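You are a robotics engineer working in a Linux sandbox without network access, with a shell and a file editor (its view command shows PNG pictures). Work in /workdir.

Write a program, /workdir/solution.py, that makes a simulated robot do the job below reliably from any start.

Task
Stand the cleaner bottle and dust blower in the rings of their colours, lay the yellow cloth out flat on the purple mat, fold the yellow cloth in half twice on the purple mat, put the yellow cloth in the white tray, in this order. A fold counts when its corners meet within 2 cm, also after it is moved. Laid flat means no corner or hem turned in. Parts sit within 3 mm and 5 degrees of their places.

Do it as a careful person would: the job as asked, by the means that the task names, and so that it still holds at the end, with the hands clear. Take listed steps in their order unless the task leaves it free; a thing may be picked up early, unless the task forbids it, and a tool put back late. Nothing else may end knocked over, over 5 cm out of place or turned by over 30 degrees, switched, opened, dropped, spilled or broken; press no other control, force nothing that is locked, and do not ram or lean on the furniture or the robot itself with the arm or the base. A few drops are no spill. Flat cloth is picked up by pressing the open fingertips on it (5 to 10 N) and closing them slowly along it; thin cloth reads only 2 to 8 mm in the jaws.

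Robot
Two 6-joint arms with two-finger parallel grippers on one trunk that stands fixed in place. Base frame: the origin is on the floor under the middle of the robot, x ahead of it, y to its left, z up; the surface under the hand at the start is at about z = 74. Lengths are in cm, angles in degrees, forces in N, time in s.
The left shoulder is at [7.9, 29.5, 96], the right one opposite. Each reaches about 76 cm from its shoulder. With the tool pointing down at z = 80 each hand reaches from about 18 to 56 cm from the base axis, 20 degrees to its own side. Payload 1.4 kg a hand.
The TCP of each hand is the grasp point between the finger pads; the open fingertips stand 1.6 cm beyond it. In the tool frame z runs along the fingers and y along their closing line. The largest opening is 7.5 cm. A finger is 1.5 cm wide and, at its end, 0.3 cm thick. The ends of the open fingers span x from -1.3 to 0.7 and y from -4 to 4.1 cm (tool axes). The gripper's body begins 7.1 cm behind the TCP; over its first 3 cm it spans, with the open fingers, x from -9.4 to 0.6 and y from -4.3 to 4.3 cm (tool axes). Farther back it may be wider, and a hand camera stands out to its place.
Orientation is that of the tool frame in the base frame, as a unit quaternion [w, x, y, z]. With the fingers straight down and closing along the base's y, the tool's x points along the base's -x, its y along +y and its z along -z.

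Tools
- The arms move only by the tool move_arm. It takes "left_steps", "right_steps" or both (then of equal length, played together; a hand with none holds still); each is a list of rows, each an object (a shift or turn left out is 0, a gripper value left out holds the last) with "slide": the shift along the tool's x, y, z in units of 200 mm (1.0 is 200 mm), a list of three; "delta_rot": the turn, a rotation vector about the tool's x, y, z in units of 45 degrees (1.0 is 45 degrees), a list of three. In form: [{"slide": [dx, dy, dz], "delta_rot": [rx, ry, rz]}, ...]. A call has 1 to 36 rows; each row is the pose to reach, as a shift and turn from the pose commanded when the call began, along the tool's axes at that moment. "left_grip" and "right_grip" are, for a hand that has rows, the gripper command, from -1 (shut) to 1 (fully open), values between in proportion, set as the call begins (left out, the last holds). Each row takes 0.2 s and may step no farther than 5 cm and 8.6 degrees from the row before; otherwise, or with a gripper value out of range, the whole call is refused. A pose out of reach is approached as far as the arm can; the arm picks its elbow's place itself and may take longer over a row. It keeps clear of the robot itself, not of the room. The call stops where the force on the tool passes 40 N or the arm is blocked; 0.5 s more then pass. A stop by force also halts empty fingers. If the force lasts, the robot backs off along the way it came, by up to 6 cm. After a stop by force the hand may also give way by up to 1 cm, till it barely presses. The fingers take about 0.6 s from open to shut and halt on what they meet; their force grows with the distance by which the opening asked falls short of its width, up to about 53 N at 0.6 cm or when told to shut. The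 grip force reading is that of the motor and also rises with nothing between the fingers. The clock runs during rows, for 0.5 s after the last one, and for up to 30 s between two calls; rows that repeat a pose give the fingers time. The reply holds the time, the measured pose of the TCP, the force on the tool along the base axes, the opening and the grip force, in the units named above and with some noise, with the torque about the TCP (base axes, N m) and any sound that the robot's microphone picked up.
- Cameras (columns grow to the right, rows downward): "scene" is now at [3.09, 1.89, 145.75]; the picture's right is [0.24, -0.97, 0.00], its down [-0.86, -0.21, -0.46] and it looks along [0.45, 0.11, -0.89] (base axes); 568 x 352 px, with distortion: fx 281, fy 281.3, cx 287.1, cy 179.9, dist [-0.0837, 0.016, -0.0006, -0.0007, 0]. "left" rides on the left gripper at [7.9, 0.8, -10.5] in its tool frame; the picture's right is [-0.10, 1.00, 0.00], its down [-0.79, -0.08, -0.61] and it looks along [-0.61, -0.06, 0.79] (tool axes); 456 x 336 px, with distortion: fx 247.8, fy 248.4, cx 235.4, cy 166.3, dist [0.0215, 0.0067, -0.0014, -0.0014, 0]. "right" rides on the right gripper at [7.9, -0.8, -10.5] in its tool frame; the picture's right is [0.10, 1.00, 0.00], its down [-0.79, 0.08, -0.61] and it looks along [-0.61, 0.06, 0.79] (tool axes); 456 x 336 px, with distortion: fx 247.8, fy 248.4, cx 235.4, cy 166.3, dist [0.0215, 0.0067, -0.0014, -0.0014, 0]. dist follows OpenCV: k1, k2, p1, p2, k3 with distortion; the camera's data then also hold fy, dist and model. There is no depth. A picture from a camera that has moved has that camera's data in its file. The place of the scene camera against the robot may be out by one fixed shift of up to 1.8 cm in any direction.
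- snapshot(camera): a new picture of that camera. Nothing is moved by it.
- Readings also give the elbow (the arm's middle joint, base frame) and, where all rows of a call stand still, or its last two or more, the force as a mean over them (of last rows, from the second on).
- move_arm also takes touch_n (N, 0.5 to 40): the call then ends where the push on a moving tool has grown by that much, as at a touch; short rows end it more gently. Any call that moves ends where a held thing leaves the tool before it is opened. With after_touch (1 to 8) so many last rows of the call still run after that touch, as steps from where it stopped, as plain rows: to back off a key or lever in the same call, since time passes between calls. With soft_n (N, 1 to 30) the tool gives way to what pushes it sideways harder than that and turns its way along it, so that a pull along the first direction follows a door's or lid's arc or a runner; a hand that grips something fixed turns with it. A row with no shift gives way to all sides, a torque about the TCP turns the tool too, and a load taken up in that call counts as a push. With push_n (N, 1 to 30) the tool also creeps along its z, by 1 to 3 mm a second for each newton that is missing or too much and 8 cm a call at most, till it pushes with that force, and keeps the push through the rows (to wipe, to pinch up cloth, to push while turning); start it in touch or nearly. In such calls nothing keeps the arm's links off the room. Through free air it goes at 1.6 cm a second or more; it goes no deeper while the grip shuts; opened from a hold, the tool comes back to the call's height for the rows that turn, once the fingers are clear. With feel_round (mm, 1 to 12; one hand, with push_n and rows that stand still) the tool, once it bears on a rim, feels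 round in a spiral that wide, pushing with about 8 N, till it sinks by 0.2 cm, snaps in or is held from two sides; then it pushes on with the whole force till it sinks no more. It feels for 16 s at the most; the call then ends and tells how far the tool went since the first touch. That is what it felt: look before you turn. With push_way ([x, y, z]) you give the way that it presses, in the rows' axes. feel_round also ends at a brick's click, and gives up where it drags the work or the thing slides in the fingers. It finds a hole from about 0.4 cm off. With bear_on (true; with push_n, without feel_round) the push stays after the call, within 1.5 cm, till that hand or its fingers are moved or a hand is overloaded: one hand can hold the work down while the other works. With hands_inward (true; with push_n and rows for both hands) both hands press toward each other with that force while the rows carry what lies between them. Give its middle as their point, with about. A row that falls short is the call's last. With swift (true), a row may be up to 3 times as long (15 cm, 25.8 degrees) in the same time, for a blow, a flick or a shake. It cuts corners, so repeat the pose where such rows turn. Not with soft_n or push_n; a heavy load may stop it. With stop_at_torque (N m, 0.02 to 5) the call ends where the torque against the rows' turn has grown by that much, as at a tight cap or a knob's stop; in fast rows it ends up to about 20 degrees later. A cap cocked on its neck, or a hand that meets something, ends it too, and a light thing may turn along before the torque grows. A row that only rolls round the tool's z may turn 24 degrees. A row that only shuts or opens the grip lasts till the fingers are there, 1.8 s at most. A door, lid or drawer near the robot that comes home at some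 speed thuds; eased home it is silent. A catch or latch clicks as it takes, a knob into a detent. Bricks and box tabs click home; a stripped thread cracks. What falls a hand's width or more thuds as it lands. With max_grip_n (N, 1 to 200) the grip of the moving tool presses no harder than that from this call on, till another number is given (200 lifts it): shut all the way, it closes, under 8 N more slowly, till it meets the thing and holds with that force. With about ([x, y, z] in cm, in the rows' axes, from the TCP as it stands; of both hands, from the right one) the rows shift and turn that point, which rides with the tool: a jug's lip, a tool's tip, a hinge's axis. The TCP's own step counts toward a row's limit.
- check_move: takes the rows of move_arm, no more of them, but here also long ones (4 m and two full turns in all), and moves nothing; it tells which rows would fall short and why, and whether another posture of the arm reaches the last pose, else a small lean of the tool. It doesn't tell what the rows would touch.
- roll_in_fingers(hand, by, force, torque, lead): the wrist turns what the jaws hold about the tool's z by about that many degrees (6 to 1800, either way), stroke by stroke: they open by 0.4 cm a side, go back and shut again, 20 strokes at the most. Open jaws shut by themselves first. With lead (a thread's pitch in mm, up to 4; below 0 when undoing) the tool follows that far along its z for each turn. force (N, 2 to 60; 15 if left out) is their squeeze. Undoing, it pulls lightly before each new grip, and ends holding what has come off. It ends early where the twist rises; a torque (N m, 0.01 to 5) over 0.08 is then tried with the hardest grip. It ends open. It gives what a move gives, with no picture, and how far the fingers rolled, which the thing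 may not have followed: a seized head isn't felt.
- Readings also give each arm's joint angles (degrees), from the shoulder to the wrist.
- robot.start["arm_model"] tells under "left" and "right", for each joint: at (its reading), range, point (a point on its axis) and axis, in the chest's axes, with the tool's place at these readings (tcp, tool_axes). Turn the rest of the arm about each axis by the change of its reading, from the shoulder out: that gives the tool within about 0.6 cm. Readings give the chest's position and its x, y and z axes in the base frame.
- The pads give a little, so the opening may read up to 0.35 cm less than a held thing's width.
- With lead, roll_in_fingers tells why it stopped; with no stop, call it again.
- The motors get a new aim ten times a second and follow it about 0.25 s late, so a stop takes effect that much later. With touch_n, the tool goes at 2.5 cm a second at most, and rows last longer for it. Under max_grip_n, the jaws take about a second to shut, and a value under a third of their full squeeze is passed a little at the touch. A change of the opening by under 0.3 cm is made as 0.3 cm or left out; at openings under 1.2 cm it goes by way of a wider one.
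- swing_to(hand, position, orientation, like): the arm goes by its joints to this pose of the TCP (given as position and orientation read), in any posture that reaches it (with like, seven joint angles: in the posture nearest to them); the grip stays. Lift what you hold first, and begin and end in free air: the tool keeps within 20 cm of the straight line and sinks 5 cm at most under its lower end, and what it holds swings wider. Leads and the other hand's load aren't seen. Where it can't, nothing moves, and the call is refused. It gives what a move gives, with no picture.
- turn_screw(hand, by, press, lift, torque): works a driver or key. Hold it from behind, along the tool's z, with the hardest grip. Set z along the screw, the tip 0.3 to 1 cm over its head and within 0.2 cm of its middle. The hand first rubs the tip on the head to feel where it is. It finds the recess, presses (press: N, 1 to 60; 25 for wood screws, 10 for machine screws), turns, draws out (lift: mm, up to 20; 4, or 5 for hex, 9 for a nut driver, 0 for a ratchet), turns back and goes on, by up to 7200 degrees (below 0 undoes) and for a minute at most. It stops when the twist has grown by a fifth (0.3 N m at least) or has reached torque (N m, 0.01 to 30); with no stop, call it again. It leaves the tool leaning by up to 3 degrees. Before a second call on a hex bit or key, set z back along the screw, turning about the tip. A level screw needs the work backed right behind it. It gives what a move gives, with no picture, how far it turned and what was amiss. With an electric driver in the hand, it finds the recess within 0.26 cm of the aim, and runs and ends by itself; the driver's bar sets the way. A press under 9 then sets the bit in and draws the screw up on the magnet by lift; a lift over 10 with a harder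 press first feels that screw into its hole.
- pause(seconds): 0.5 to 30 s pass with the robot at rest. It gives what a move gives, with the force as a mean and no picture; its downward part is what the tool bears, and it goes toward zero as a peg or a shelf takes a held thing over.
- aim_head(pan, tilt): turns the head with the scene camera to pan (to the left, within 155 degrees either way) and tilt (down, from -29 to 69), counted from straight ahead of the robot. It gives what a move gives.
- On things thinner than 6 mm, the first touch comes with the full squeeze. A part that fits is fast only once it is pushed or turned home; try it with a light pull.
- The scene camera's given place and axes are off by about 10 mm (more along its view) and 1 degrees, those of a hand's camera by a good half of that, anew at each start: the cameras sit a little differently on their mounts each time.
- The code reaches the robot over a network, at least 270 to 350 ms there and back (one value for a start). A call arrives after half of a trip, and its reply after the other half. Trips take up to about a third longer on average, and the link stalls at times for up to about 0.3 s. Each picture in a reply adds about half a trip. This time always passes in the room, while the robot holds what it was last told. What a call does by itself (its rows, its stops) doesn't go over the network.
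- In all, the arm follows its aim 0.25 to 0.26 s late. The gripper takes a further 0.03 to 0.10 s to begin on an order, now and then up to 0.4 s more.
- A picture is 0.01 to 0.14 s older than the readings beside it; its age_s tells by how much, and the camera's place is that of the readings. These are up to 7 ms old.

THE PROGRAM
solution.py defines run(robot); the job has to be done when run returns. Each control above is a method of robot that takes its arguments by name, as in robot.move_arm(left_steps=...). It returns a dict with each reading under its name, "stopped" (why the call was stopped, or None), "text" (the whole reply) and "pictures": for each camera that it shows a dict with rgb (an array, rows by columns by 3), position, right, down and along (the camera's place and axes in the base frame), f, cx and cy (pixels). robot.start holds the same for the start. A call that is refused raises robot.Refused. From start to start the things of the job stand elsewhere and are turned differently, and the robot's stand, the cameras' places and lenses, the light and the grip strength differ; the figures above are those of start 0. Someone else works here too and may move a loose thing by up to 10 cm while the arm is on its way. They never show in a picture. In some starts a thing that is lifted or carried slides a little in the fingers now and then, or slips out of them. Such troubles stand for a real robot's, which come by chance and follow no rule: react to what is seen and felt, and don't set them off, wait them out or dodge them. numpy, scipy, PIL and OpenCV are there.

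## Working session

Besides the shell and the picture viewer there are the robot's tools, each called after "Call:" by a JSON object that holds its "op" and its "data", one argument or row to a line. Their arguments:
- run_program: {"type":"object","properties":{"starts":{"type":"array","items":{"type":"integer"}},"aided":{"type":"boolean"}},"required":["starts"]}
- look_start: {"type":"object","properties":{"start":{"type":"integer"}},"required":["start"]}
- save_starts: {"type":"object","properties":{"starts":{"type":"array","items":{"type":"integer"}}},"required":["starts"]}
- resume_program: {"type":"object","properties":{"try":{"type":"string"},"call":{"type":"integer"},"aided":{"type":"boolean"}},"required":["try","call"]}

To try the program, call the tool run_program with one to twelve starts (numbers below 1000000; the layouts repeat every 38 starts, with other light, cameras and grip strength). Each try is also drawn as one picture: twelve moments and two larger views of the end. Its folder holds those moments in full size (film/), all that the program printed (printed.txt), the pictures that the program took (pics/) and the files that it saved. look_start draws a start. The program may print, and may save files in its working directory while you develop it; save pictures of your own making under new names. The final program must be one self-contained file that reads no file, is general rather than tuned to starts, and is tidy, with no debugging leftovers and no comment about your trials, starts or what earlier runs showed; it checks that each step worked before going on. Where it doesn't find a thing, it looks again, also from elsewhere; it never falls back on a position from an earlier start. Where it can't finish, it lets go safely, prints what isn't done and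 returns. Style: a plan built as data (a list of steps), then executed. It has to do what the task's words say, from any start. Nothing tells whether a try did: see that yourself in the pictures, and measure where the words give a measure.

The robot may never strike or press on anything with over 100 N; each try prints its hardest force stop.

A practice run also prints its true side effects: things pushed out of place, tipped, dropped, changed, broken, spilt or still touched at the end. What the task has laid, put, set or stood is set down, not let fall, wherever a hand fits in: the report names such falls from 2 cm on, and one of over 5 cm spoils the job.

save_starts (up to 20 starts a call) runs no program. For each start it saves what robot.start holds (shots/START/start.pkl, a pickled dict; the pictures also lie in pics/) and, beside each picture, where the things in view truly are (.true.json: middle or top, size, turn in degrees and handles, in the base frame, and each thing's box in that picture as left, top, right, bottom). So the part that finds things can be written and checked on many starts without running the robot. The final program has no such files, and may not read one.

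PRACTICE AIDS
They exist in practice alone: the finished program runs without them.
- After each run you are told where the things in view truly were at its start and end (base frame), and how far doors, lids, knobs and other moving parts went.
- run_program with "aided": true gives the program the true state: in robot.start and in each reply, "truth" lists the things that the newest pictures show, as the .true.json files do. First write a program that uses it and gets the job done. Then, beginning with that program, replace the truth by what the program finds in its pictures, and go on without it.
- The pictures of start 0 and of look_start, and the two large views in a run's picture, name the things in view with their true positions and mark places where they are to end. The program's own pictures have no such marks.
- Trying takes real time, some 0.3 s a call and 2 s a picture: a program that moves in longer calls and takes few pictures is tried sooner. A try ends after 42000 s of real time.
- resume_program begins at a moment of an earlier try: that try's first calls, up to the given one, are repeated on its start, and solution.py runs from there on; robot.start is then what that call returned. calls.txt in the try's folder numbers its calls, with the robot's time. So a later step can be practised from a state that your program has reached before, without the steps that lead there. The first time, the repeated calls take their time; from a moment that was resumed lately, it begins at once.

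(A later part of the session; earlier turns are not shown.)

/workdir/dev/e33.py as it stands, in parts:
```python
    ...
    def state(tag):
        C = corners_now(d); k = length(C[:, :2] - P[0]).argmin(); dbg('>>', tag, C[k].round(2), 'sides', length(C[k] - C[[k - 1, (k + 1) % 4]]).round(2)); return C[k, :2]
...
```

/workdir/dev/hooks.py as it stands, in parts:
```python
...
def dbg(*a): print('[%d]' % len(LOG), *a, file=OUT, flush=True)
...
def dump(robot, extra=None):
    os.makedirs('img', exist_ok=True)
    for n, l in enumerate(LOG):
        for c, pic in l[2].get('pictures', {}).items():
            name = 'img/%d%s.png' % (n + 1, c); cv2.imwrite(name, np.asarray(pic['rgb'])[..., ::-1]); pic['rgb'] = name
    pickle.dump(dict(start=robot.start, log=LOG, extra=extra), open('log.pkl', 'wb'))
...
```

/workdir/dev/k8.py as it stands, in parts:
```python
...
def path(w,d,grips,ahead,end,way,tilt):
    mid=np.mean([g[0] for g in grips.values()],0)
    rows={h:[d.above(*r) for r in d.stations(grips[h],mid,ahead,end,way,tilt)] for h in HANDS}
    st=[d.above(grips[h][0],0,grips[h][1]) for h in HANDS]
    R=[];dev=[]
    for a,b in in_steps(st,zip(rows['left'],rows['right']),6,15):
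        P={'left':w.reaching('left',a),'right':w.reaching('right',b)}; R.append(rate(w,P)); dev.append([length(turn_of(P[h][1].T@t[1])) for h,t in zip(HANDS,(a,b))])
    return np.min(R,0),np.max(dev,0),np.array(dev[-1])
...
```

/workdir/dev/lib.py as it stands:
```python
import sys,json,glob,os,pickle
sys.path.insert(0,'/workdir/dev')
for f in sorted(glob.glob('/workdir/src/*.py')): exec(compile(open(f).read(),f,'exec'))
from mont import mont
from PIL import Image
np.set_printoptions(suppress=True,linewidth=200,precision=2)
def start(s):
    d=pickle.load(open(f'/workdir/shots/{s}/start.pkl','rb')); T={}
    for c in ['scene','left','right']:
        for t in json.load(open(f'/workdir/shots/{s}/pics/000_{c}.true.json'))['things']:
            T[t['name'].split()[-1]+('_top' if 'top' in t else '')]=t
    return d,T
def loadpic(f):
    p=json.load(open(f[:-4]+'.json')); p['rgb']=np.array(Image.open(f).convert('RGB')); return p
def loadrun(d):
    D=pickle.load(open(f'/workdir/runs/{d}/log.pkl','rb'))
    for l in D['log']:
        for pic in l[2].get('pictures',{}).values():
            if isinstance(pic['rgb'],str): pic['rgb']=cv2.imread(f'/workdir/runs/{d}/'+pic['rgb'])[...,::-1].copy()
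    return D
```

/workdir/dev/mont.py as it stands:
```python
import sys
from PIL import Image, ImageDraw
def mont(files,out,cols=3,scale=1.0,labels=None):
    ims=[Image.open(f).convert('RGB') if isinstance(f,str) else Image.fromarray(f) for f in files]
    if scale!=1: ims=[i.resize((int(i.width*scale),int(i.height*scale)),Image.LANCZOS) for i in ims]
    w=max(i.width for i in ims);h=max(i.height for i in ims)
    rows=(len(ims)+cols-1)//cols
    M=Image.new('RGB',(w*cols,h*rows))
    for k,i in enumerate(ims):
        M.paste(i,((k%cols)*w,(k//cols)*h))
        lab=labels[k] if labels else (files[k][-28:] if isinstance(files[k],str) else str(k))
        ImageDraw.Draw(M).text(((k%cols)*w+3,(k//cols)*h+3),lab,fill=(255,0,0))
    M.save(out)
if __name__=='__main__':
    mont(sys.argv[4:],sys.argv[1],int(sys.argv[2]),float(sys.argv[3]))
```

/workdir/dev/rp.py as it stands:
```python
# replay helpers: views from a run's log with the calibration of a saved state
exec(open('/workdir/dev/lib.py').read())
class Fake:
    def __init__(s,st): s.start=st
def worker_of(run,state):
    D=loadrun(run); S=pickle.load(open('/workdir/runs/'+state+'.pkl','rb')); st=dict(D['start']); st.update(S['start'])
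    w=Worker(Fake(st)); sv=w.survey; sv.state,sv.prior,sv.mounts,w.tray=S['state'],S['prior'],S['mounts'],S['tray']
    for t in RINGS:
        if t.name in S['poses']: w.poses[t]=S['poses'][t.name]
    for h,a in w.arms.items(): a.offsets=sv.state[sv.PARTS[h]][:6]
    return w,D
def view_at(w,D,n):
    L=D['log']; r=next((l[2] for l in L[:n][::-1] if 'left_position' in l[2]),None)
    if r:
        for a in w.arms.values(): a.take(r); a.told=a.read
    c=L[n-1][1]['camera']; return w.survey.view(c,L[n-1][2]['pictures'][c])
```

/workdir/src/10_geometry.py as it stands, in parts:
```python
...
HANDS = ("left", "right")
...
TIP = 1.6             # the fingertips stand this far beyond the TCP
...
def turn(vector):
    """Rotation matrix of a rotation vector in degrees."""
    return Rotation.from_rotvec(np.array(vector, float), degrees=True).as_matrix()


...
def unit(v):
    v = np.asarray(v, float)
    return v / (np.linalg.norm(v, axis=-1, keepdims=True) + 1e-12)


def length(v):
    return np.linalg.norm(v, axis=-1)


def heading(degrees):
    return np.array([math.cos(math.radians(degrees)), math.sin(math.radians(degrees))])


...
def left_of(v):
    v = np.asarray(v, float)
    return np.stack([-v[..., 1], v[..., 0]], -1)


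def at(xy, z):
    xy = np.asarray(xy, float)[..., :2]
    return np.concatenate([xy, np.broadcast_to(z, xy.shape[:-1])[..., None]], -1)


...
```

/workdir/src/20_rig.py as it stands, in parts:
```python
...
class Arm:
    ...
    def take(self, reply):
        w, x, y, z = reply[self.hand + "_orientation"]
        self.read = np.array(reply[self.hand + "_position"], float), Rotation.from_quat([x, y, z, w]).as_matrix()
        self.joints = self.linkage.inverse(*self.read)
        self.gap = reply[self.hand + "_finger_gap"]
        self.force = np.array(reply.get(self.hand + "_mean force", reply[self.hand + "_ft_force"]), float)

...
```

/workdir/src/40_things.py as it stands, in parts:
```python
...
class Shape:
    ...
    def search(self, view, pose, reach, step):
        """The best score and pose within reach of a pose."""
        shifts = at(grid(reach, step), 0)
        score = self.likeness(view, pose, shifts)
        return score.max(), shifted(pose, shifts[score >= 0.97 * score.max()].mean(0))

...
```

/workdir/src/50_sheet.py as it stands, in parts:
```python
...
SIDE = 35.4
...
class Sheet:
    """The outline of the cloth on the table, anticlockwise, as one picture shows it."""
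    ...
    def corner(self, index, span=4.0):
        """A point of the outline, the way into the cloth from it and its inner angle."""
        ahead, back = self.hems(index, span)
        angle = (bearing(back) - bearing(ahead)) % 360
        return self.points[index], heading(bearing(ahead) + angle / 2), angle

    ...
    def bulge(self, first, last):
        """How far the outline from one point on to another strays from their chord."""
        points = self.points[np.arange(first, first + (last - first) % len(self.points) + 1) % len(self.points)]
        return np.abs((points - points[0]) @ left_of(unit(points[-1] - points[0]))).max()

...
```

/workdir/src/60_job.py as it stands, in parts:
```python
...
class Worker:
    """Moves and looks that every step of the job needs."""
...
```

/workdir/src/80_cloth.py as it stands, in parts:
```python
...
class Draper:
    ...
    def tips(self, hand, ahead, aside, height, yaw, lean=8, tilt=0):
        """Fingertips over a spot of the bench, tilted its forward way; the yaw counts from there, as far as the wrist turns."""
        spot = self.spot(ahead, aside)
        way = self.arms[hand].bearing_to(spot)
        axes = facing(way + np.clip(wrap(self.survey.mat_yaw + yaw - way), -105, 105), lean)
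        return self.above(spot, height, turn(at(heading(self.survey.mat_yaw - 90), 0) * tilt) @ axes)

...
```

View /workdir/view/a.png

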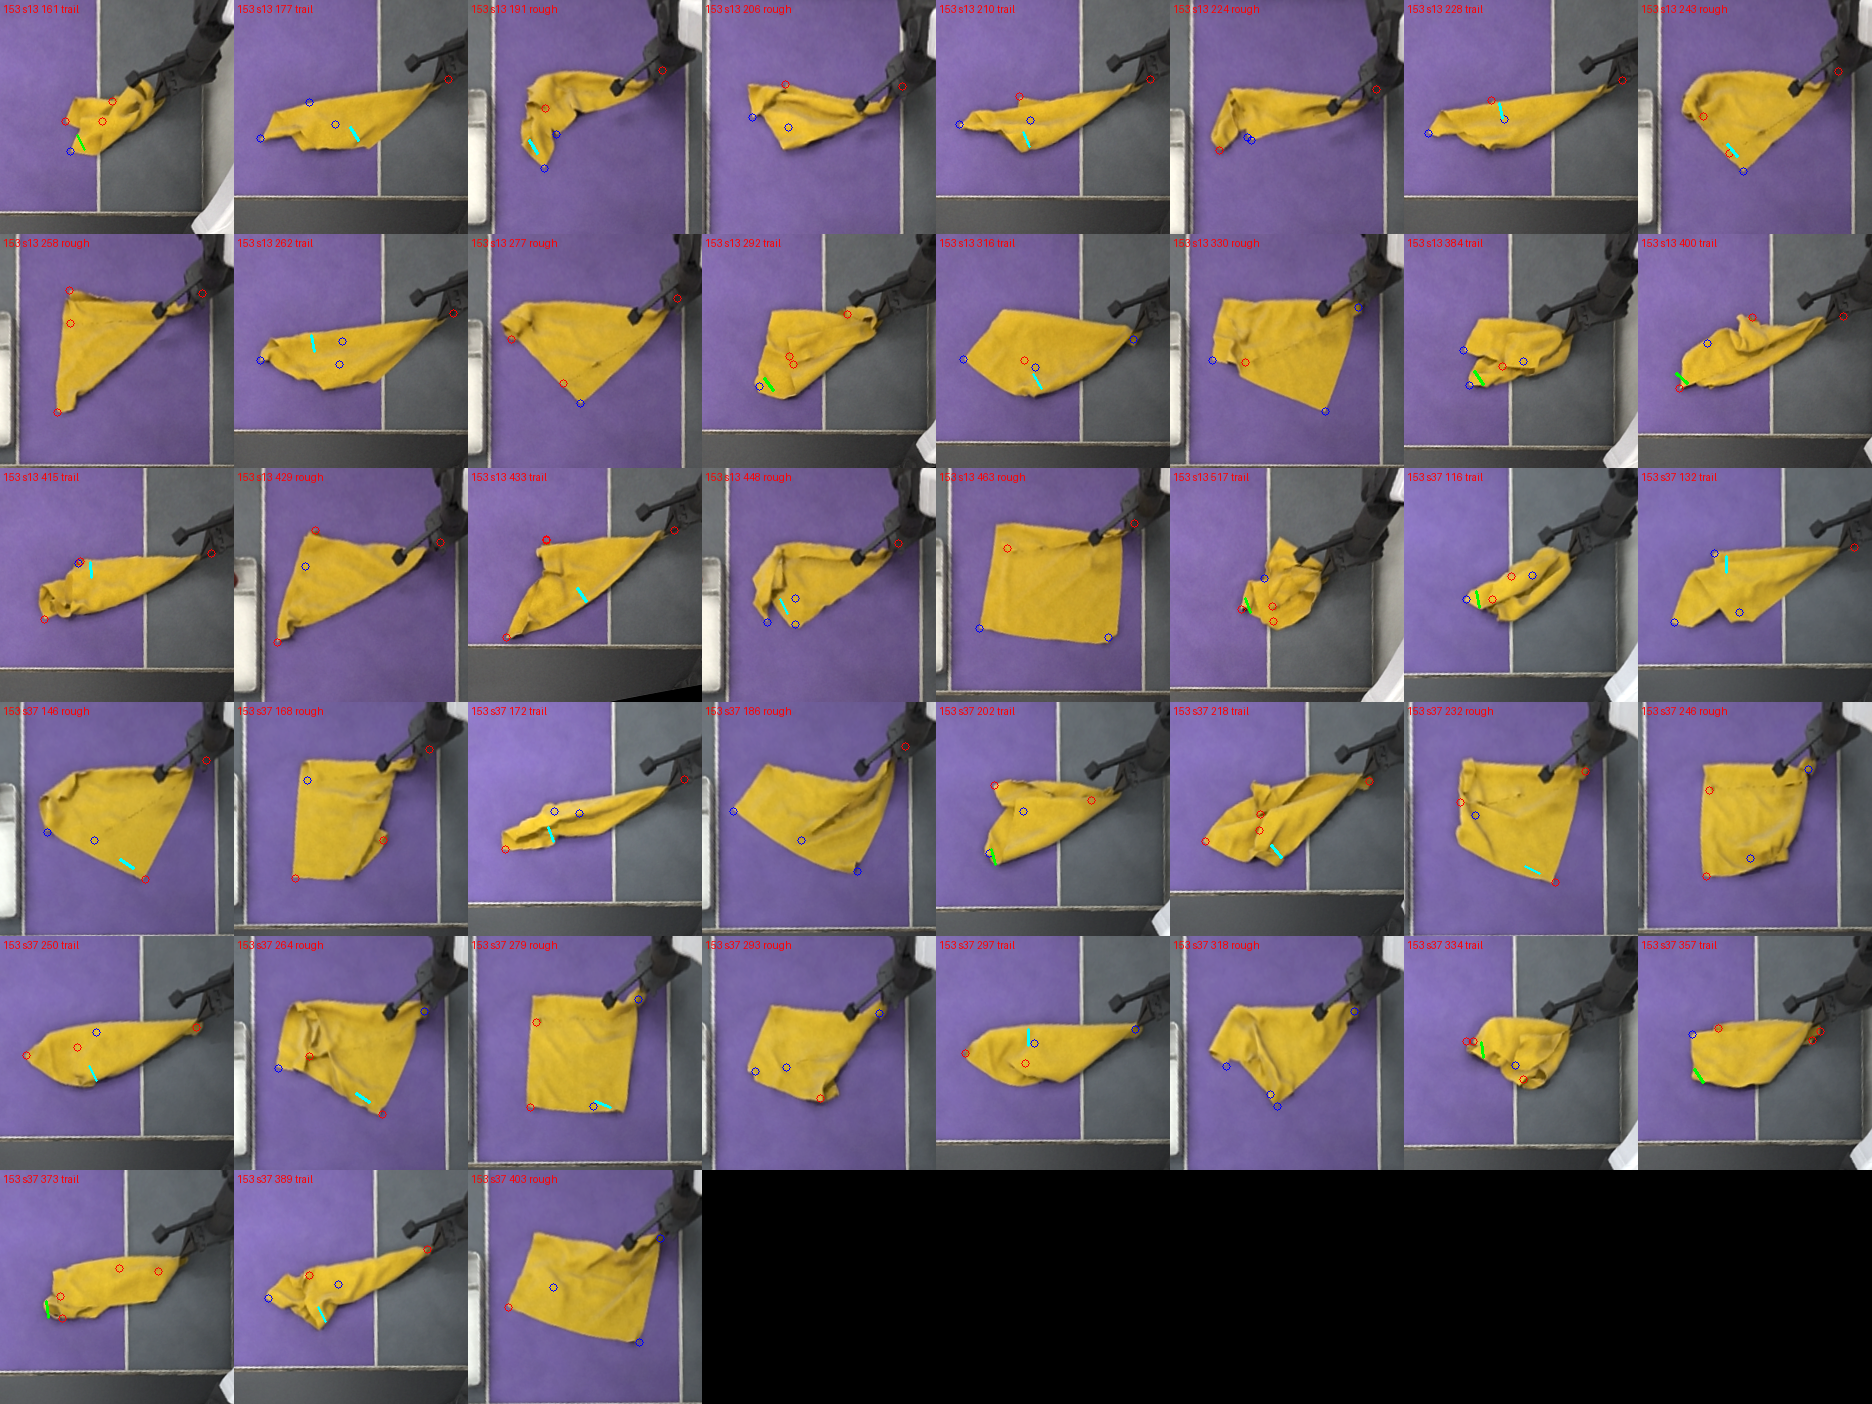

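```bash
cd /workdir && python dev/tv.py x.66 c9 w30 mark 153_start26 153_start30 153_start32 trail:scene rough:scene 2>&1 | tail -2; cp view/a.png view/b.png; python dev/tv.py x.66 c9 w30 mark 153_start27 153_start34 153_start29 trail:scene rough:scene 2>&1 | tail -2
```

```text
(no output)
```

View /workdir/view/b.png

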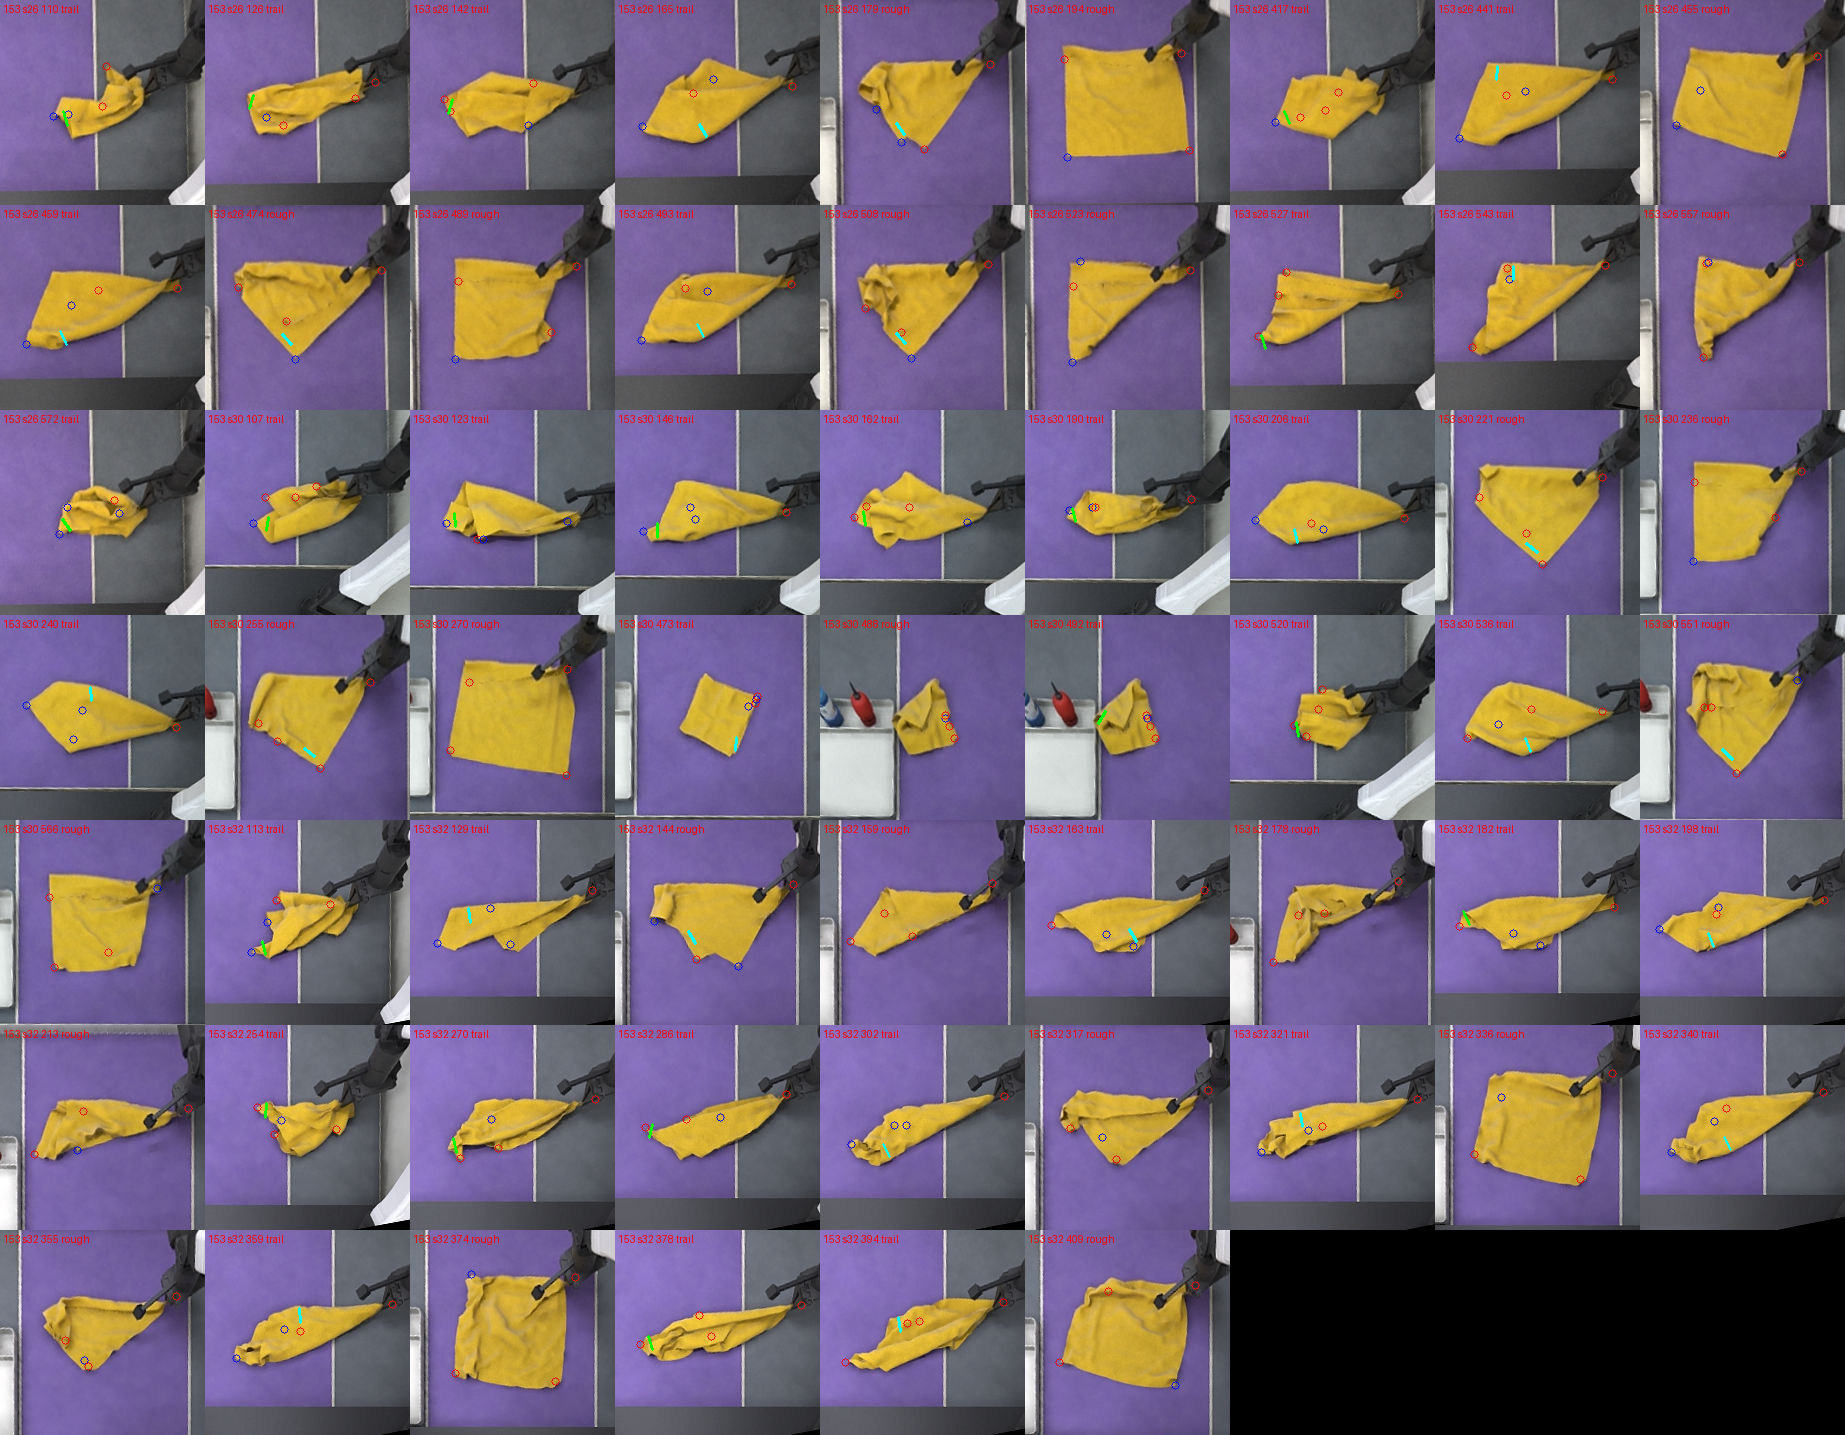

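View /workdir/view/a.png

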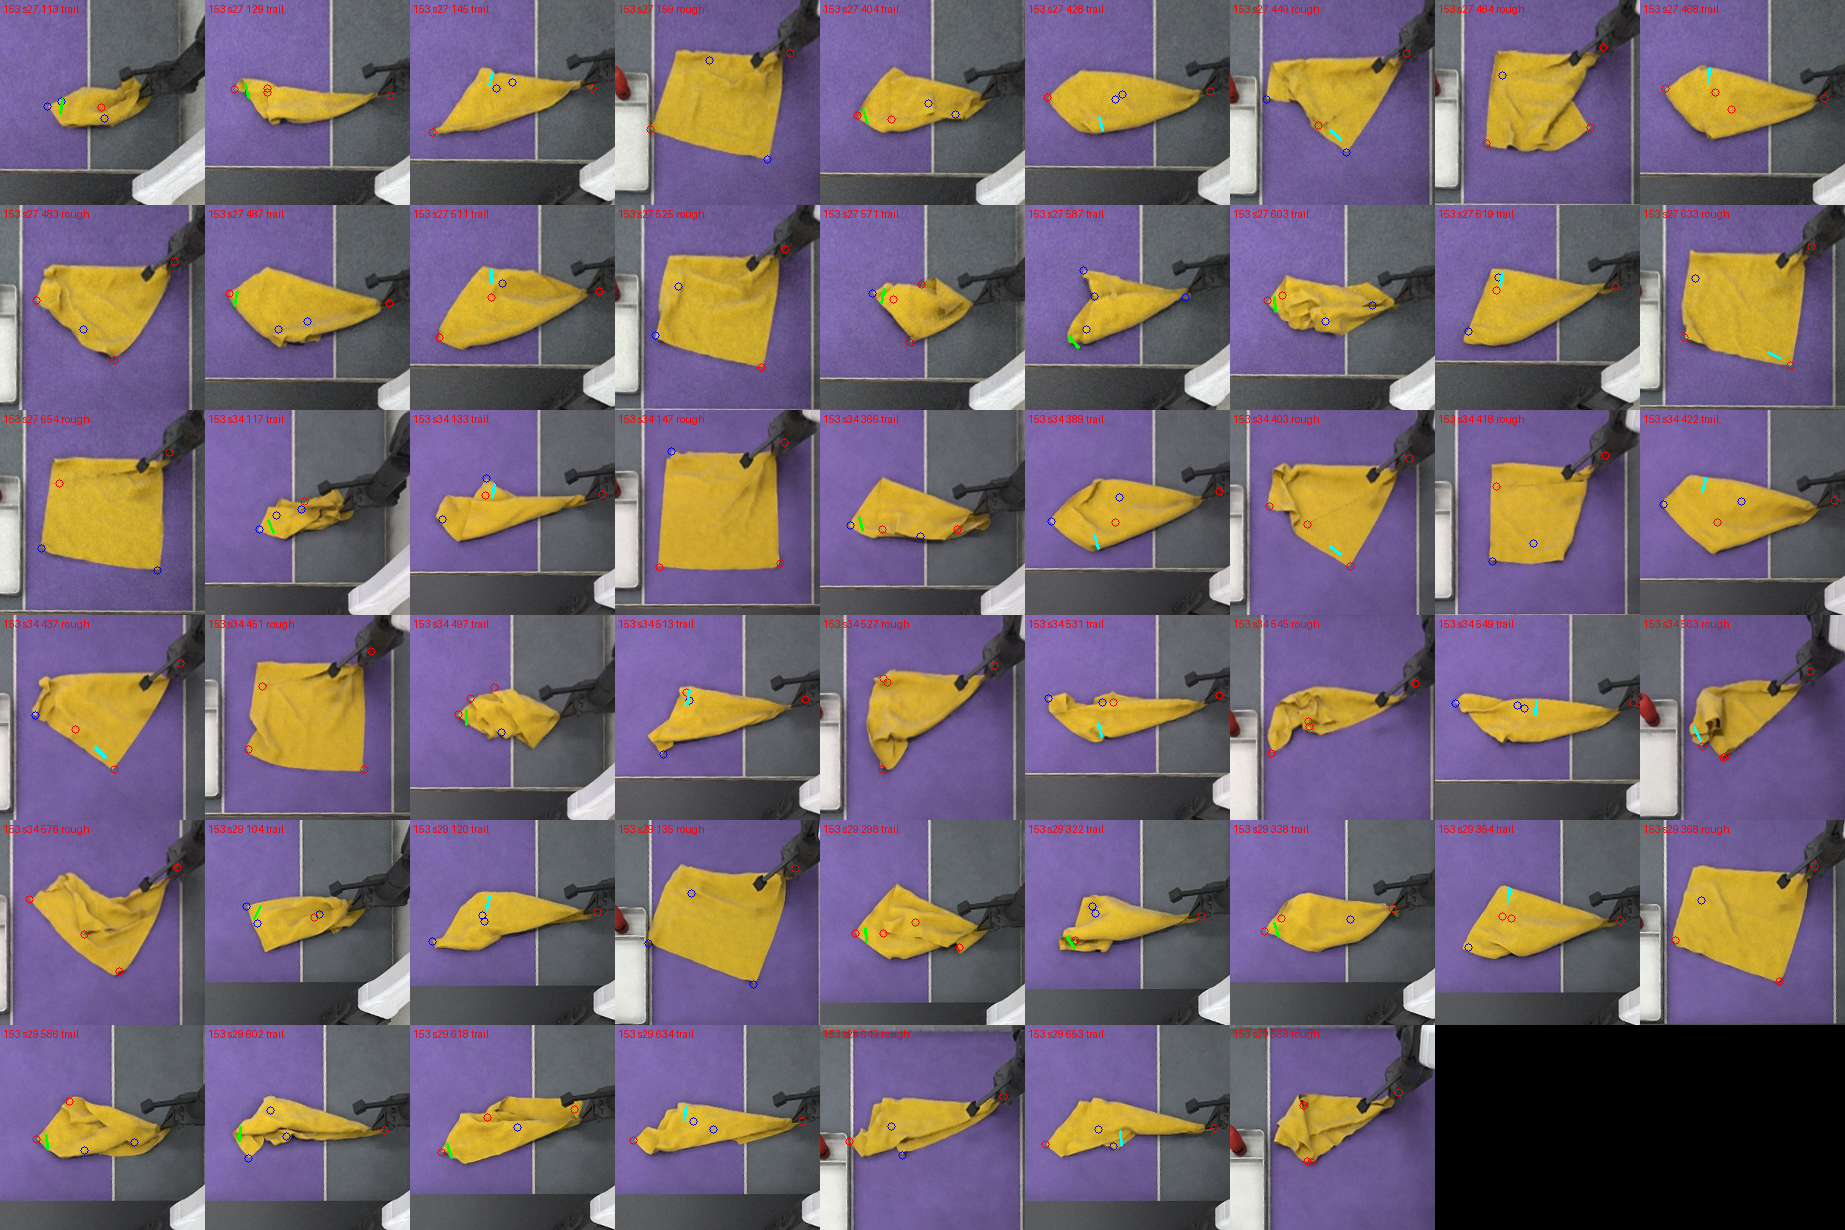

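```bash
cd /workdir && grep -A2 "^\[455\]" runs/153_start26/dbg.txt | cut -c1-200; grep "^\[\(336\|374\)\]" runs/153_start32/dbg.txt | cut -c1-200;  grep "^\[633\]" runs/153_start27/dbg.txt | cut -c1-200; grep "^\[4\(6[0-9]\|7[0-3]\)\]" runs/153_start30/dbg.txt | cut -c1-200; grep -c "<rough>" runs/1[2-5]*_start*/dbg.txt | awk -F'[/_:]' '{a[$2]+=$NF} END{for(k in a) if(a[k]) printf "%s:%d ",k,a[k]}'
```

```text
[455]   <rough> t=1018 open 0.72 top 3.7 (53.1 15.3 0.1) (43.0 22.6 0.1) (32.7 -8.1 2.1) (59.7 -18.6 2.7) sides [12.4 32.4 29.  34.7]
[455]    hems 2.9:[43. 24.]-[33. -7.] 5.5:[ 63. -18.]-[65. 19.] 9.2:[47. 24.]-[33. -7.]
[455] -- trail () t=1018
[459]   <trail> t=1037 open 0.47 top 3.9 (38.7 -6.7 0.1) (27.6 6.7 0.1) (42.4 -14.6 1.0) (41.1 -36.5 2.7) sides [17.4 26.  22.  30.1]
[466]    pinched left [29.6 -4. ] yaw -66 lean 8 gap 0.30
[336]   <rough> t=842 open 0.77 top 4.6 (39.0 25.9 2.1) (56.7 18.7 0.1) (61.1 -13.1 3.5) (32.3 -4.4 1.2) sides [19.2 32.3 30.2 31. ]
[336]    hems 4.4:[39. 22.]-[31. -8.] 5.4:[ 62. -14.]-[62. 18.] 7.9:[39. 22.]-[ 35. -11.]
[336] -- trail () t=842
[374]   <rough> t=966 open 0.76 top 4.0 (34.2 24.1 1.8) (63.9 20.0 0.1) (61.0 -9.9 2.8) (32.2 -4.5 1.2) sides [30.  30.2 29.3 28.7]
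[374]    hems 5.8:[34. 20.]-[ 32. -10.] 8.1:[ 62. -12.]-[63. 18.] 9.7:[37. 21.]-[ 32. -10.]
[374] -- trail () t=966
[633]   <rough> t=1497 open 0.77 top 3.8 (55.5 9.9 0.1) (62.0 -22.8 3.8) (30.0 -18.4 0.5) (37.4 12.5 1.3) sides [33.5 32.5 31.8 18.2]
[633]    hems 2.4:[ 62. -19.]-[63. 15.] 3.0:[38. 16.]-[ 30. -14.]
[461] == ATTEMPT t=1082 wall 4017 used 0.11
[462]   <survey_bench> t=1082 open 0.27 top 2.3 (52.5 -16.2 1.0) (53.9 -16.6 1.0) (53.8 -16.4 0.1) (51.5 -14.0 0.1) sides [1.5 0.9 3.3 2.5]
[462]    flat? False share 0.26 ang [119.  99.  90. 103.] tipsides [18.4 17.1 17.7 16.7] sides [18.9 17.8 17.9 17.5] ragged 0.8 blunt [1.2 0.3 0.1 0.3] mid [48.4 -1.5] yaw -23
[462] -- open_out (0) t=1082
[468]    STOPPED stopped in row 2 (right hand): the held thing left the tool; the commanded pose is now the measured one
[469]    pinched right [48.7 -1.4] yaw 10 lean 8 gap 0.10
[469] -- trail () t=1101
[473]   <trail> t=1119 open 0.27 top 2.5 (51.9 -15.8 1.1) (53.9 -16.6 1.0) (53.8 -16.4 0.1) (51.5 -14.0 0.1) sides [2.2 0.9 3.3 2.1]
120:51 141:46 144:21 149:21 150:78 151:24 152:35 153:83 
```

```bash
cd /workdir && cat > dev/h1.py <<'EOF'
# collects outlines of trail / rough / survey pictures with truth and the next pinch
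exec(open('/workdir/dev/rp.py').read())
out=[]
for b in sys.argv[1:]:
  for f in sorted(glob.glob(f'/workdir/runs/{b}_start*/dbg.txt')):
    run=f.split('/')[-2]
    if '<rough>' not in open(f).read() or not os.path.exists(f'/workdir/runs/{run}/log.pkl'): continue
    D=pickle.load(open(f'/workdir/runs/{run}/log.pkl','rb')); L=D['log']
    p=f'/workdir/runs/{run}/state.txt'
    try: S=pickle.load(open('/workdir/runs/'+(open(p).read() if os.path.exists(p) else run+'/stood')+'.pkl','rb'))
    except FileNotFoundError: print('no state',run); continue
    st=dict(D['start']); st.update(S['start'])
    w=Worker(Fake(st)); sv=w.survey; sv.state,sv.prior,sv.mounts,w.tray=S['state'],S['prior'],S['mounts'],S['tray']
    for h,a in w.arms.items(): a.offsets=sv.state[sv.PARTS[h]][:6]
    tm=next((t for l in [D['start']]+[x[2] for x in L] for t in l.get('truth',[]) if 'mat' in t['name'] and 'top' in t),None)
    for tag,n in D['extra']:
        if L[n-1][1]['camera']!='scene' or tag not in ('trail','rough'): continue
        t=next((t for t in L[n-1][2].get('truth',[]) if 'cloth' in t['name']),None)
        if not t or not tm: continue
        pic=L[n-1][2]['pictures']['scene']; name=pic['rgb']; pic['rgb']=cv2.imread(f'/workdir/runs/{run}/'+name)[...,::-1].copy()
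        v=view_at(w,D,n); P,A=w.arms['right'].pose; held=(P+TIP*A[:,2])[:2]
        try: sh=Sheet(v,sv)
        except Setback: continue
        C=np.array(t['own_corners']); C=at((C[:,:2]-tm['top'][:2])@turn([0,0,sv.mat_yaw])[:2,:2].T+sv.mat_middle,C[:,2]-74); pin=None
        for k in range(n,min(n+16,len(L))):
            if L[k][0]=='snapshot' and L[k][1]['camera']=='scene': break
            hs=[h for h in HANDS if L[k][1].get(h+'_grip')==-1 and 'push_n' in L[k][1]]
            if hs: a=w.arms[hs[0]]; a.take(L[k][2]); P,A=a.pose; pin=(hs[0],(P+TIP*A[:,2])[:2],a.gap); break
        out.append(dict(run=run,n=n,tag=tag,pts=sh.points,sure=sh.sure,share=sh.share,held=held,C=C,open=t['lies_open'],pin=pin,t=L[n-1][2].get('t'),yaw=sv.mat_yaw))
pickle.dump(out,open('/workdir/dev/opens.pkl','wb')); print(len(out))
EOF
time python dev/h1.py 141 144 149 150 151 152 153
python - <<'EOF'
import pickle,glob,collections
c=collections.Counter()
for f in glob.glob('/workdir/runs/153_start*/log.pkl'):
    L=pickle.load(open(f,'rb'))['log']
    for l in L:
        for h in('left','right'):
            g=l[2].get(h+'_finger_gap')
            if g is not None and g<.25 and l[0]=='move_arm': c[round(g,2)]+=1
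print(sorted(c.items()))
EOF
```

```text
734
[(0.0, 2559), (0.02, 2), (0.03, 2), (0.06, 1), (0.07, 4), (0.08, 7), (0.1, 27), (0.11, 2), (0.12, 11), (0.13, 5), (0.14, 5), (0.15, 4), (0.16, 101), (0.17, 39), (0.18, 84), (0.19, 134), (0.2, 200), (0.21, 169), (0.22, 361), (0.23, 352), (0.24, 79)]
real	0m10.577s
user	0m10.053s
sys	0m0.741s
```

```bash
cd /workdir && cat > dev/h2.py <<'EOF'
exec(open('/workdir/dev/lib.py').read())
O=pickle.load(open('/workdir/dev/opens.pkl','rb'))
def sheet_of(o):
    s=Sheet.__new__(Sheet); s.points,s.sure,s.share=o['pts'],o['sure'],o['share']; return s
def near_flaw(o):
    s=sheet_of(o); best=99; R=turn([0,0,o['yaw']])[:2,:2]
    for ends in itertools.permutations(s.tips(),2):
        chord=np.diff(s.points[list(ends)]@R,axis=0)[0]
        if 26<length(chord)<SIDE+2 and unit(chord)[1]<-.7 and s.bulge(*ends)<6:
            ang=sum(max(abs(s.corner(i)[2]-95)-15,0) for i in ends); best=min(best,max(SIDE-2-length(chord),0)+max(s.bulge(*ends)-1.6,0)+ang/10)
    return best
if __name__=='__main__':
  rows=[]
  for a,b in zip(O,O[1:]):
    if a['run']==b['run'] and a['tag']=='trail' and b['tag']=='rough' and a['pin'] and a['pin'][0]=='left':
        P,h=a['pts'],a['held']; d=length(P-h); tip=P[d.argmax()]; ax=unit(tip-h); side=np.sign((a['pin'][1]-h)@left_of(ax)); lat=(P-h)@left_of(ax)*side
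        far=side*left_of(ax)@heading(a['yaw'])>0; k=lat.argmax(); C=a['C'][np.argsort(length(a['C'][:,:2]-h))]
        dc=np.sort(length(C[1:3,:2]-a['pin'][1]))
        rows.append((far,lat.max(),-lat.min(),length(P[k]-tip),d[k],length(a['pin'][1]-h),d.max(),a['share'],a['pin'][2],*dc,b['open'],min(near_flaw(b),9)))
  R=np.array(rows); good=R[:,-1]<3.5; print(len(R),good.mean())
  for i,nm in enumerate('far lat otherlat wing dshoulder dpin len share gap dc0 dc1'.split()):
    q=np.unique(np.percentile(R[:,i],[0,17,33,50,67,83,100])); q[-1]+=1e-6
    if nm=='far': q=np.array([0,.5,1.1])
    print('%-9s'%nm,' | '.join('%.2f-: %.2f (%d)'%(a,good[m].mean(),m.sum()) for a,b in zip(q,q[1:]) for m in [(R[:,i]>=a)&(R[:,i]<b)]))
  for f in (0,1): print('far',f,[(a,round(good[m].mean(),2),m.sum()) for a,b in ((0,6),(6,9),(9,11),(11,13),(13,30)) for m in [(R[:,0]==f)&(R[:,1]>=a)&(R[:,1]<b)] if m.any()])
  T=np.array([(length(o['pts']-o['held']).max(),length(o['C'][:,:2]-o['held']).min()) for o in O if o['tag']=='trail'])
  print([(a,m.sum(),round((T[m,1]<6).mean(),2)) for a in range(26,50,2) for m in [(T[:,0]>=a)&(T[:,0]<a+2)] if m.any()])
EOF
python dev/h2.py
```

```text
220 0.36818181818181817
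far       0.00-: 0.35 (100) | 0.50-: 0.38 (120)
lat       2.61-: 0.11 (38) | 7.52-: 0.26 (35) | 9.34-: 0.30 (37) | 10.67-: 0.46 (37) | 12.31-: 0.40 (35) | 13.55-: 0.68 (38)
otherlat  1.24-: 0.37 (38) | 3.85-: 0.46 (35) | 5.03-: 0.38 (37) | 6.23-: 0.54 (37) | 7.56-: 0.34 (35) | 11.19-: 0.13 (38)
wing      5.85-: 0.26 (38) | 15.32-: 0.29 (35) | 17.35-: 0.41 (37) | 18.88-: 0.46 (37) | 21.05-: 0.43 (35) | 23.06-: 0.37 (38)
dshoulder 14.19-: 0.26 (38) | 26.86-: 0.26 (35) | 29.38-: 0.41 (37) | 31.20-: 0.35 (37) | 32.99-: 0.51 (35) | 34.53-: 0.42 (38)
dpin      21.28-: 0.21 (38) | 24.79-: 0.26 (35) | 27.03-: 0.41 (37) | 28.78-: 0.46 (37) | 30.79-: 0.46 (35) | 32.24-: 0.42 (38)
len       40.97-: 0.47 (38) | 42.27-: 0.43 (35) | 43.39-: 0.30 (37) | 44.00-: 0.35 (37) | 44.85-: 0.40 (35) | 45.64-: 0.26 (38)
share     0.24-: 0.29 (38) | 0.32-: 0.34 (35) | 0.34-: 0.38 (37) | 0.38-: 0.51 (37) | 0.41-: 0.34 (35) | 0.44-: 0.34 (38)
gap       0.00-: 0.48 (33) | 0.22-: 0.53 (34) | 0.26-: 0.42 (43) | 0.29-: 0.10 (31) | 0.34-: 0.34 (35) | 0.38-: 0.32 (44)
dc0       0.20-: 0.39 (38) | 3.13-: 0.49 (35) | 4.17-: 0.32 (37) | 5.31-: 0.24 (37) | 6.97-: 0.40 (35) | 8.88-: 0.37 (38)
dc1       1.19-: 0.42 (38) | 5.55-: 0.34 (35) | 7.29-: 0.41 (37) | 9.35-: 0.22 (37) | 10.87-: 0.46 (35) | 13.15-: 0.37 (38)
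far 0 [(0, np.float64(0.09), np.int64(11)), (6, np.float64(0.27), np.int64(26)), (9, np.float64(0.19), np.int64(26)), (11, np.float64(0.52), np.int64(25)), (13, np.float64(0.75), np.int64(12))]
far 1 [(0, np.float64(0.0), np.int64(13)), (6, np.float64(0.2), np.int64(15)), (9, np.float64(0.4), np.int64(25)), (11, np.float64(0.33), np.int64(27)), (13, np.float64(0.6), np.int64(40))]
[(26, np.int64(37), np.float64(0.19)), (28, np.int64(19), np.float64(0.16)), (30, np.int64(9), np.float64(0.44)), (32, np.int64(13), np.float64(0.31)), (34, np.int64(22), np.float64(0.59)), (36, np.int64(12), np.float64(0.58)), (38, np.int64(13), np.float64(0.85)), (40, np.int64(32), np.float64(1.0)), (42, np.int64(92), np.float64(1.0)), (44, np.int64(89), np.float64(1.0)), (46, np.int64(23), np.float64(1.0)), (48, np.int64(6), np.float64(0.83))]
```

```bash
cd /workdir && cat > dev/h3.py <<'EOF'
import re,glob,sys
rows=[]
for b in sys.argv[1:]:
  for f in sorted(glob.glob(f'/workdir/runs/{b}_start*/dbg.txt')):
    cur=None; hems=''; share=None; fresh=False; t=0
    for l in open(f):
        m=re.search(r't=(\d+)',l)
        if m: t=int(m[1])
        if '   hems' in l: hems=l
        m=re.search(r'flat\? \w+ share (\S+)',l)
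        if m:
            share=float(m[1])
            if cur: cur['seq']+=' %.2f'%share
        if '-- open_out' in l or '== END' in l:
            if cur: rows.append((cur['flaw'],'%s share %.2f %s -> %s %ds'%(cur['id'],cur['share'],cur['seq'],'HEAP' if 'open' in l else 'end',t-cur['t']))); cur=None
            fresh=True
        m=re.search(r'\[(\d+)\] -- lay \((\S+), (\S+), (\w+)',l)
        if m:
            if fresh and float(m[2])<0:
                fl=[float(a) for a,y0,y1 in re.findall(r'(\S+):\[\s*\S+\s+(\S+)\]-\[\s*\S+\s+(\S+)\]',hems) if float(y0)>float(y1)]
                cur=dict(id=f.split('/')[-2].replace('_start','s')+':'+m[1],flaw=min(fl) if fl else 9,share=share,t=t,seq='m'+m[3])
            elif cur: cur['seq']+=' L'+m[2][0]+m[4][0]
            fresh=False
        m=re.search(r'== FLAT.*sides \[(.*?)\]',l)
        if m and cur: rows.append((cur['flaw'],'%s share %.2f %s -> FLAT min side %.1f %ds'%(cur['id'],cur['share'],cur['seq'],min(map(float,m[1].split())),t-cur['t']))); cur=None
for r in sorted(rows): print(*r)
EOF
python dev/h3.py 149 150 151 152 153 | sed 's/ 0\./ ./g' | cut -c1-190
```

```text
0.0 149s10:172 share .61 m8.00 .94 .94 .96 .99 1.00 .99 -> FLAT min side 33.7 261s
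0.0 149s12:199 share .88 m8.00 .99 1.01 -> FLAT min side 35.1 104s
0.0 149s15:186 share .84 m8.00 1.00 -> FLAT min side 34.9 62s
0.0 149s16:165 share .71 m8.00 .65 .66 1.00 -> FLAT min side 35.4 135s
0.0 149s27:159 share .73 m8.00 .94 .99 -> FLAT min side 34.6 102s
0.0 149s34:158 share .75 m8.00 .85 .86 L-F .82 .90 .99 .98 .98 .98 .98 -> end 378s
0.0 149s3:180 share .87 m8.00 .84 .90 1.00 -> FLAT min side 34.8 148s
0.0 149s8:189 share .82 m8.00 .98 1.01 -> FLAT min side 35.5 104s
0.0 150s0:152 share .71 m8.00 .97 .98 1.01 -> FLAT min side 35.2 125s
0.0 150s11:184 share .79 m8.00 1.00 -> FLAT min side 34.7 62s
0.0 150s28:157 share .93 m8.00 .76 .76 .75 L1F .59 -> HEAP 156s
0.0 150s30:170 share .84 m8.00 .61 L1F .81 .81 .91 .99 1.00 -> FLAT min side 35.3 300s
0.0 150s30:511 share .84 m8.00 .98 1.00 -> FLAT min side 34.6 102s
0.0 150s6:479 share .84 m8.00 .61 L1F .76 .75 .97 1.01 -> FLAT min side 35.1 269s
0.0 150s9:214 share .82 m8.00 1.00 -> FLAT min side 34.8 60s
0.0 151s10:239 share .84 m8.00 .82 .93 .99 -> FLAT min side 35.1 151s
0.0 151s12:193 share .81 m8.00 .98 .98 -> FLAT min side 32.8 98s
0.0 151s15:271 share .96 m8.00 .98 .97 -> end 100s
0.0 151s16:165 share .78 m8.00 1.00 -> FLAT min side 34.4 62s
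0.0 151s1:202 share .77 m8.00 1.00 -> FLAT min side 34.0 63s
0.0 151s23:171 share .84 m8.00 1.00 -> FLAT min side 34.8 62s
0.0 151s2:173 share .85 m8.00 1.00 1.01 -> FLAT min side 35.2 107s
0.0 151s3:159 share .80 m8.00 1.00 -> FLAT min side 35.0 60s
0.0 151s5:247 share .85 m8.00 .81 1.00 -> FLAT min side 34.2 101s
0.0 151s8:172 share .78 m8.00 1.00 1.00 -> FLAT min side 34.9 79s
0.0 152s17:153 share .72 m8.00 .98 1.01 -> FLAT min side 34.9 99s
0.0 152s18:168 share .85 m8.00 .82 .92 .99 -> FLAT min side 34.8 135s
0.0 152s19:172 share .75 m8.00 .79 .87 .96 .99 -> FLAT min side 35.3 180s
0.0 152s24:215 share .81 m8.00 1.01 -> FLAT min side 35.1 61s
0.0 152s4:275 share .79 m8.00 .80 .87 .95 1.00 -> FLAT min side 33.9 171s
0.0 152s6:159 share .61 m8.00 .61 L-F .71 .97 1.01 -> FLAT min side 35.2 238s
0.0 152s7:211 share .82 m8.00 .84 .91 .96 .99 -> FLAT min side 34.9 187s
0.0 153s26:212 share .87 m8.00 .80 .77 .99 -> FLAT min side 33.9 148s
0.0 153s27:177 share .77 m8.00 .77 .88 .96 .99 -> FLAT min side 34.5 183s
0.0 153s31:185 share .91 m8.00 1.01 -> FLAT min side 34.4 61s
0.0 153s33:181 share .86 m8.00 .61 .62 1.01 -> FLAT min side 35.3 132s
0.0 153s33:432 share .84 m8.00 .98 1.00 -> FLAT min side 35.2 95s
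0.0 153s33:663 share .91 m8.00 .74 L1F .78 .96 1.00 -> FLAT min side 34.9 230s
0.0 153s34:165 share .92 m8.00 .84 .88 1.00 -> FLAT min side 34.9 153s
0.0 153s35:162 share .91 m8.00 .93 1.01 -> FLAT min side 35.0 102s
0.1 152s11:204 share .78 m8.00 .85 .98 -> FLAT min side 33.0 99s
0.3 149s5:184 share .87 m8.00 1.00 -> FLAT min side 34.6 62s
0.3 150s20:207 share .70 m8.00 .99 -> FLAT min side 34.7 61s
0.3 153s29:153 share .79 m8.00 .98 1.00 -> FLAT min side 35.0 93s
0.3 153s30:288 share .83 m8.00 .67 .73 1.00 -> FLAT min side 34.2 135s
0.4 151s21:225 share .89 m8.00 .99 -> FLAT min side 33.5 65s
0.5 149s21:181 share .71 m8.00 .97 1.00 -> FLAT min side 35.2 99s
0.5 150s28:292 share .95 m8.00 .66 L-F .82 .96 .98 .93 .99 .95 .99 .95 .99 .90 .97 .97 .56 -> HEAP 817s
0.6 150s7:156 share .86 m8.00 .79 .87 1.00 -> FLAT min side 34.8 150s
0.7 153s29:386 share .79 m8.00 .98 .99 1.00 1.00 -> FLAT min side 34.3 161s
0.7 153s36:235 share .68 m8.00 .99 -> FLAT min side 33.8 65s
1.0 149s2:159 share .71 m8.00 .55 -> HEAP 63s
1.0 153s37:421 share .65 m8.00 .98 .99 .98 -> FLAT min side 32.9 118s
1.1 150s19:536 share .86 m8.00 .66 .99 .99 .98 1.00 1.00 .57 -> HEAP 320s
1.1 150s9:479 share .66 m8.00 .99 -> FLAT min side 34.0 61s
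1.2 150s6:156 share .78 m8.00 .97 1.01 -> FLAT min side 35.1 106s
1.2 153s32:427 share .76 m8.00 .98 1.00 -> FLAT min side 32.9 100s
1.3 150s19:166 share .80 m8.00 .64 L1F .98 .99 .99 .99 -> FLAT min side 33.7 258s
1.3 153s34:469 share .81 m9.60 .51 -> HEAP 45s
1.4 150s0:564 share .65 m8.00 .78 1.00 -> FLAT min side 34.1 108s
1.4 150s4:186 share .69 m8.00 .99 -> FLAT min side 33.4 61s
1.4 153s27:543 share .78 m8.80 .55 -> HEAP 46s
1.5 150s20:452 share .87 m8.00 1.00 1.00 -> FLAT min side 34.2 95s
1.5 150s4:457 share .70 m8.80 .49 -> HEAP 47s
1.6 153s31:435 share .72 m8.00 .75 L-F .36 -> HEAP 135s
1.7 153s36:499 share .80 m8.00 .88 .94 .99 -> FLAT min side 34.4 139s
4.1 152s20:173 share .71 m8.00 .83 .90 .99 -> FLAT min side 34.6 147s
```

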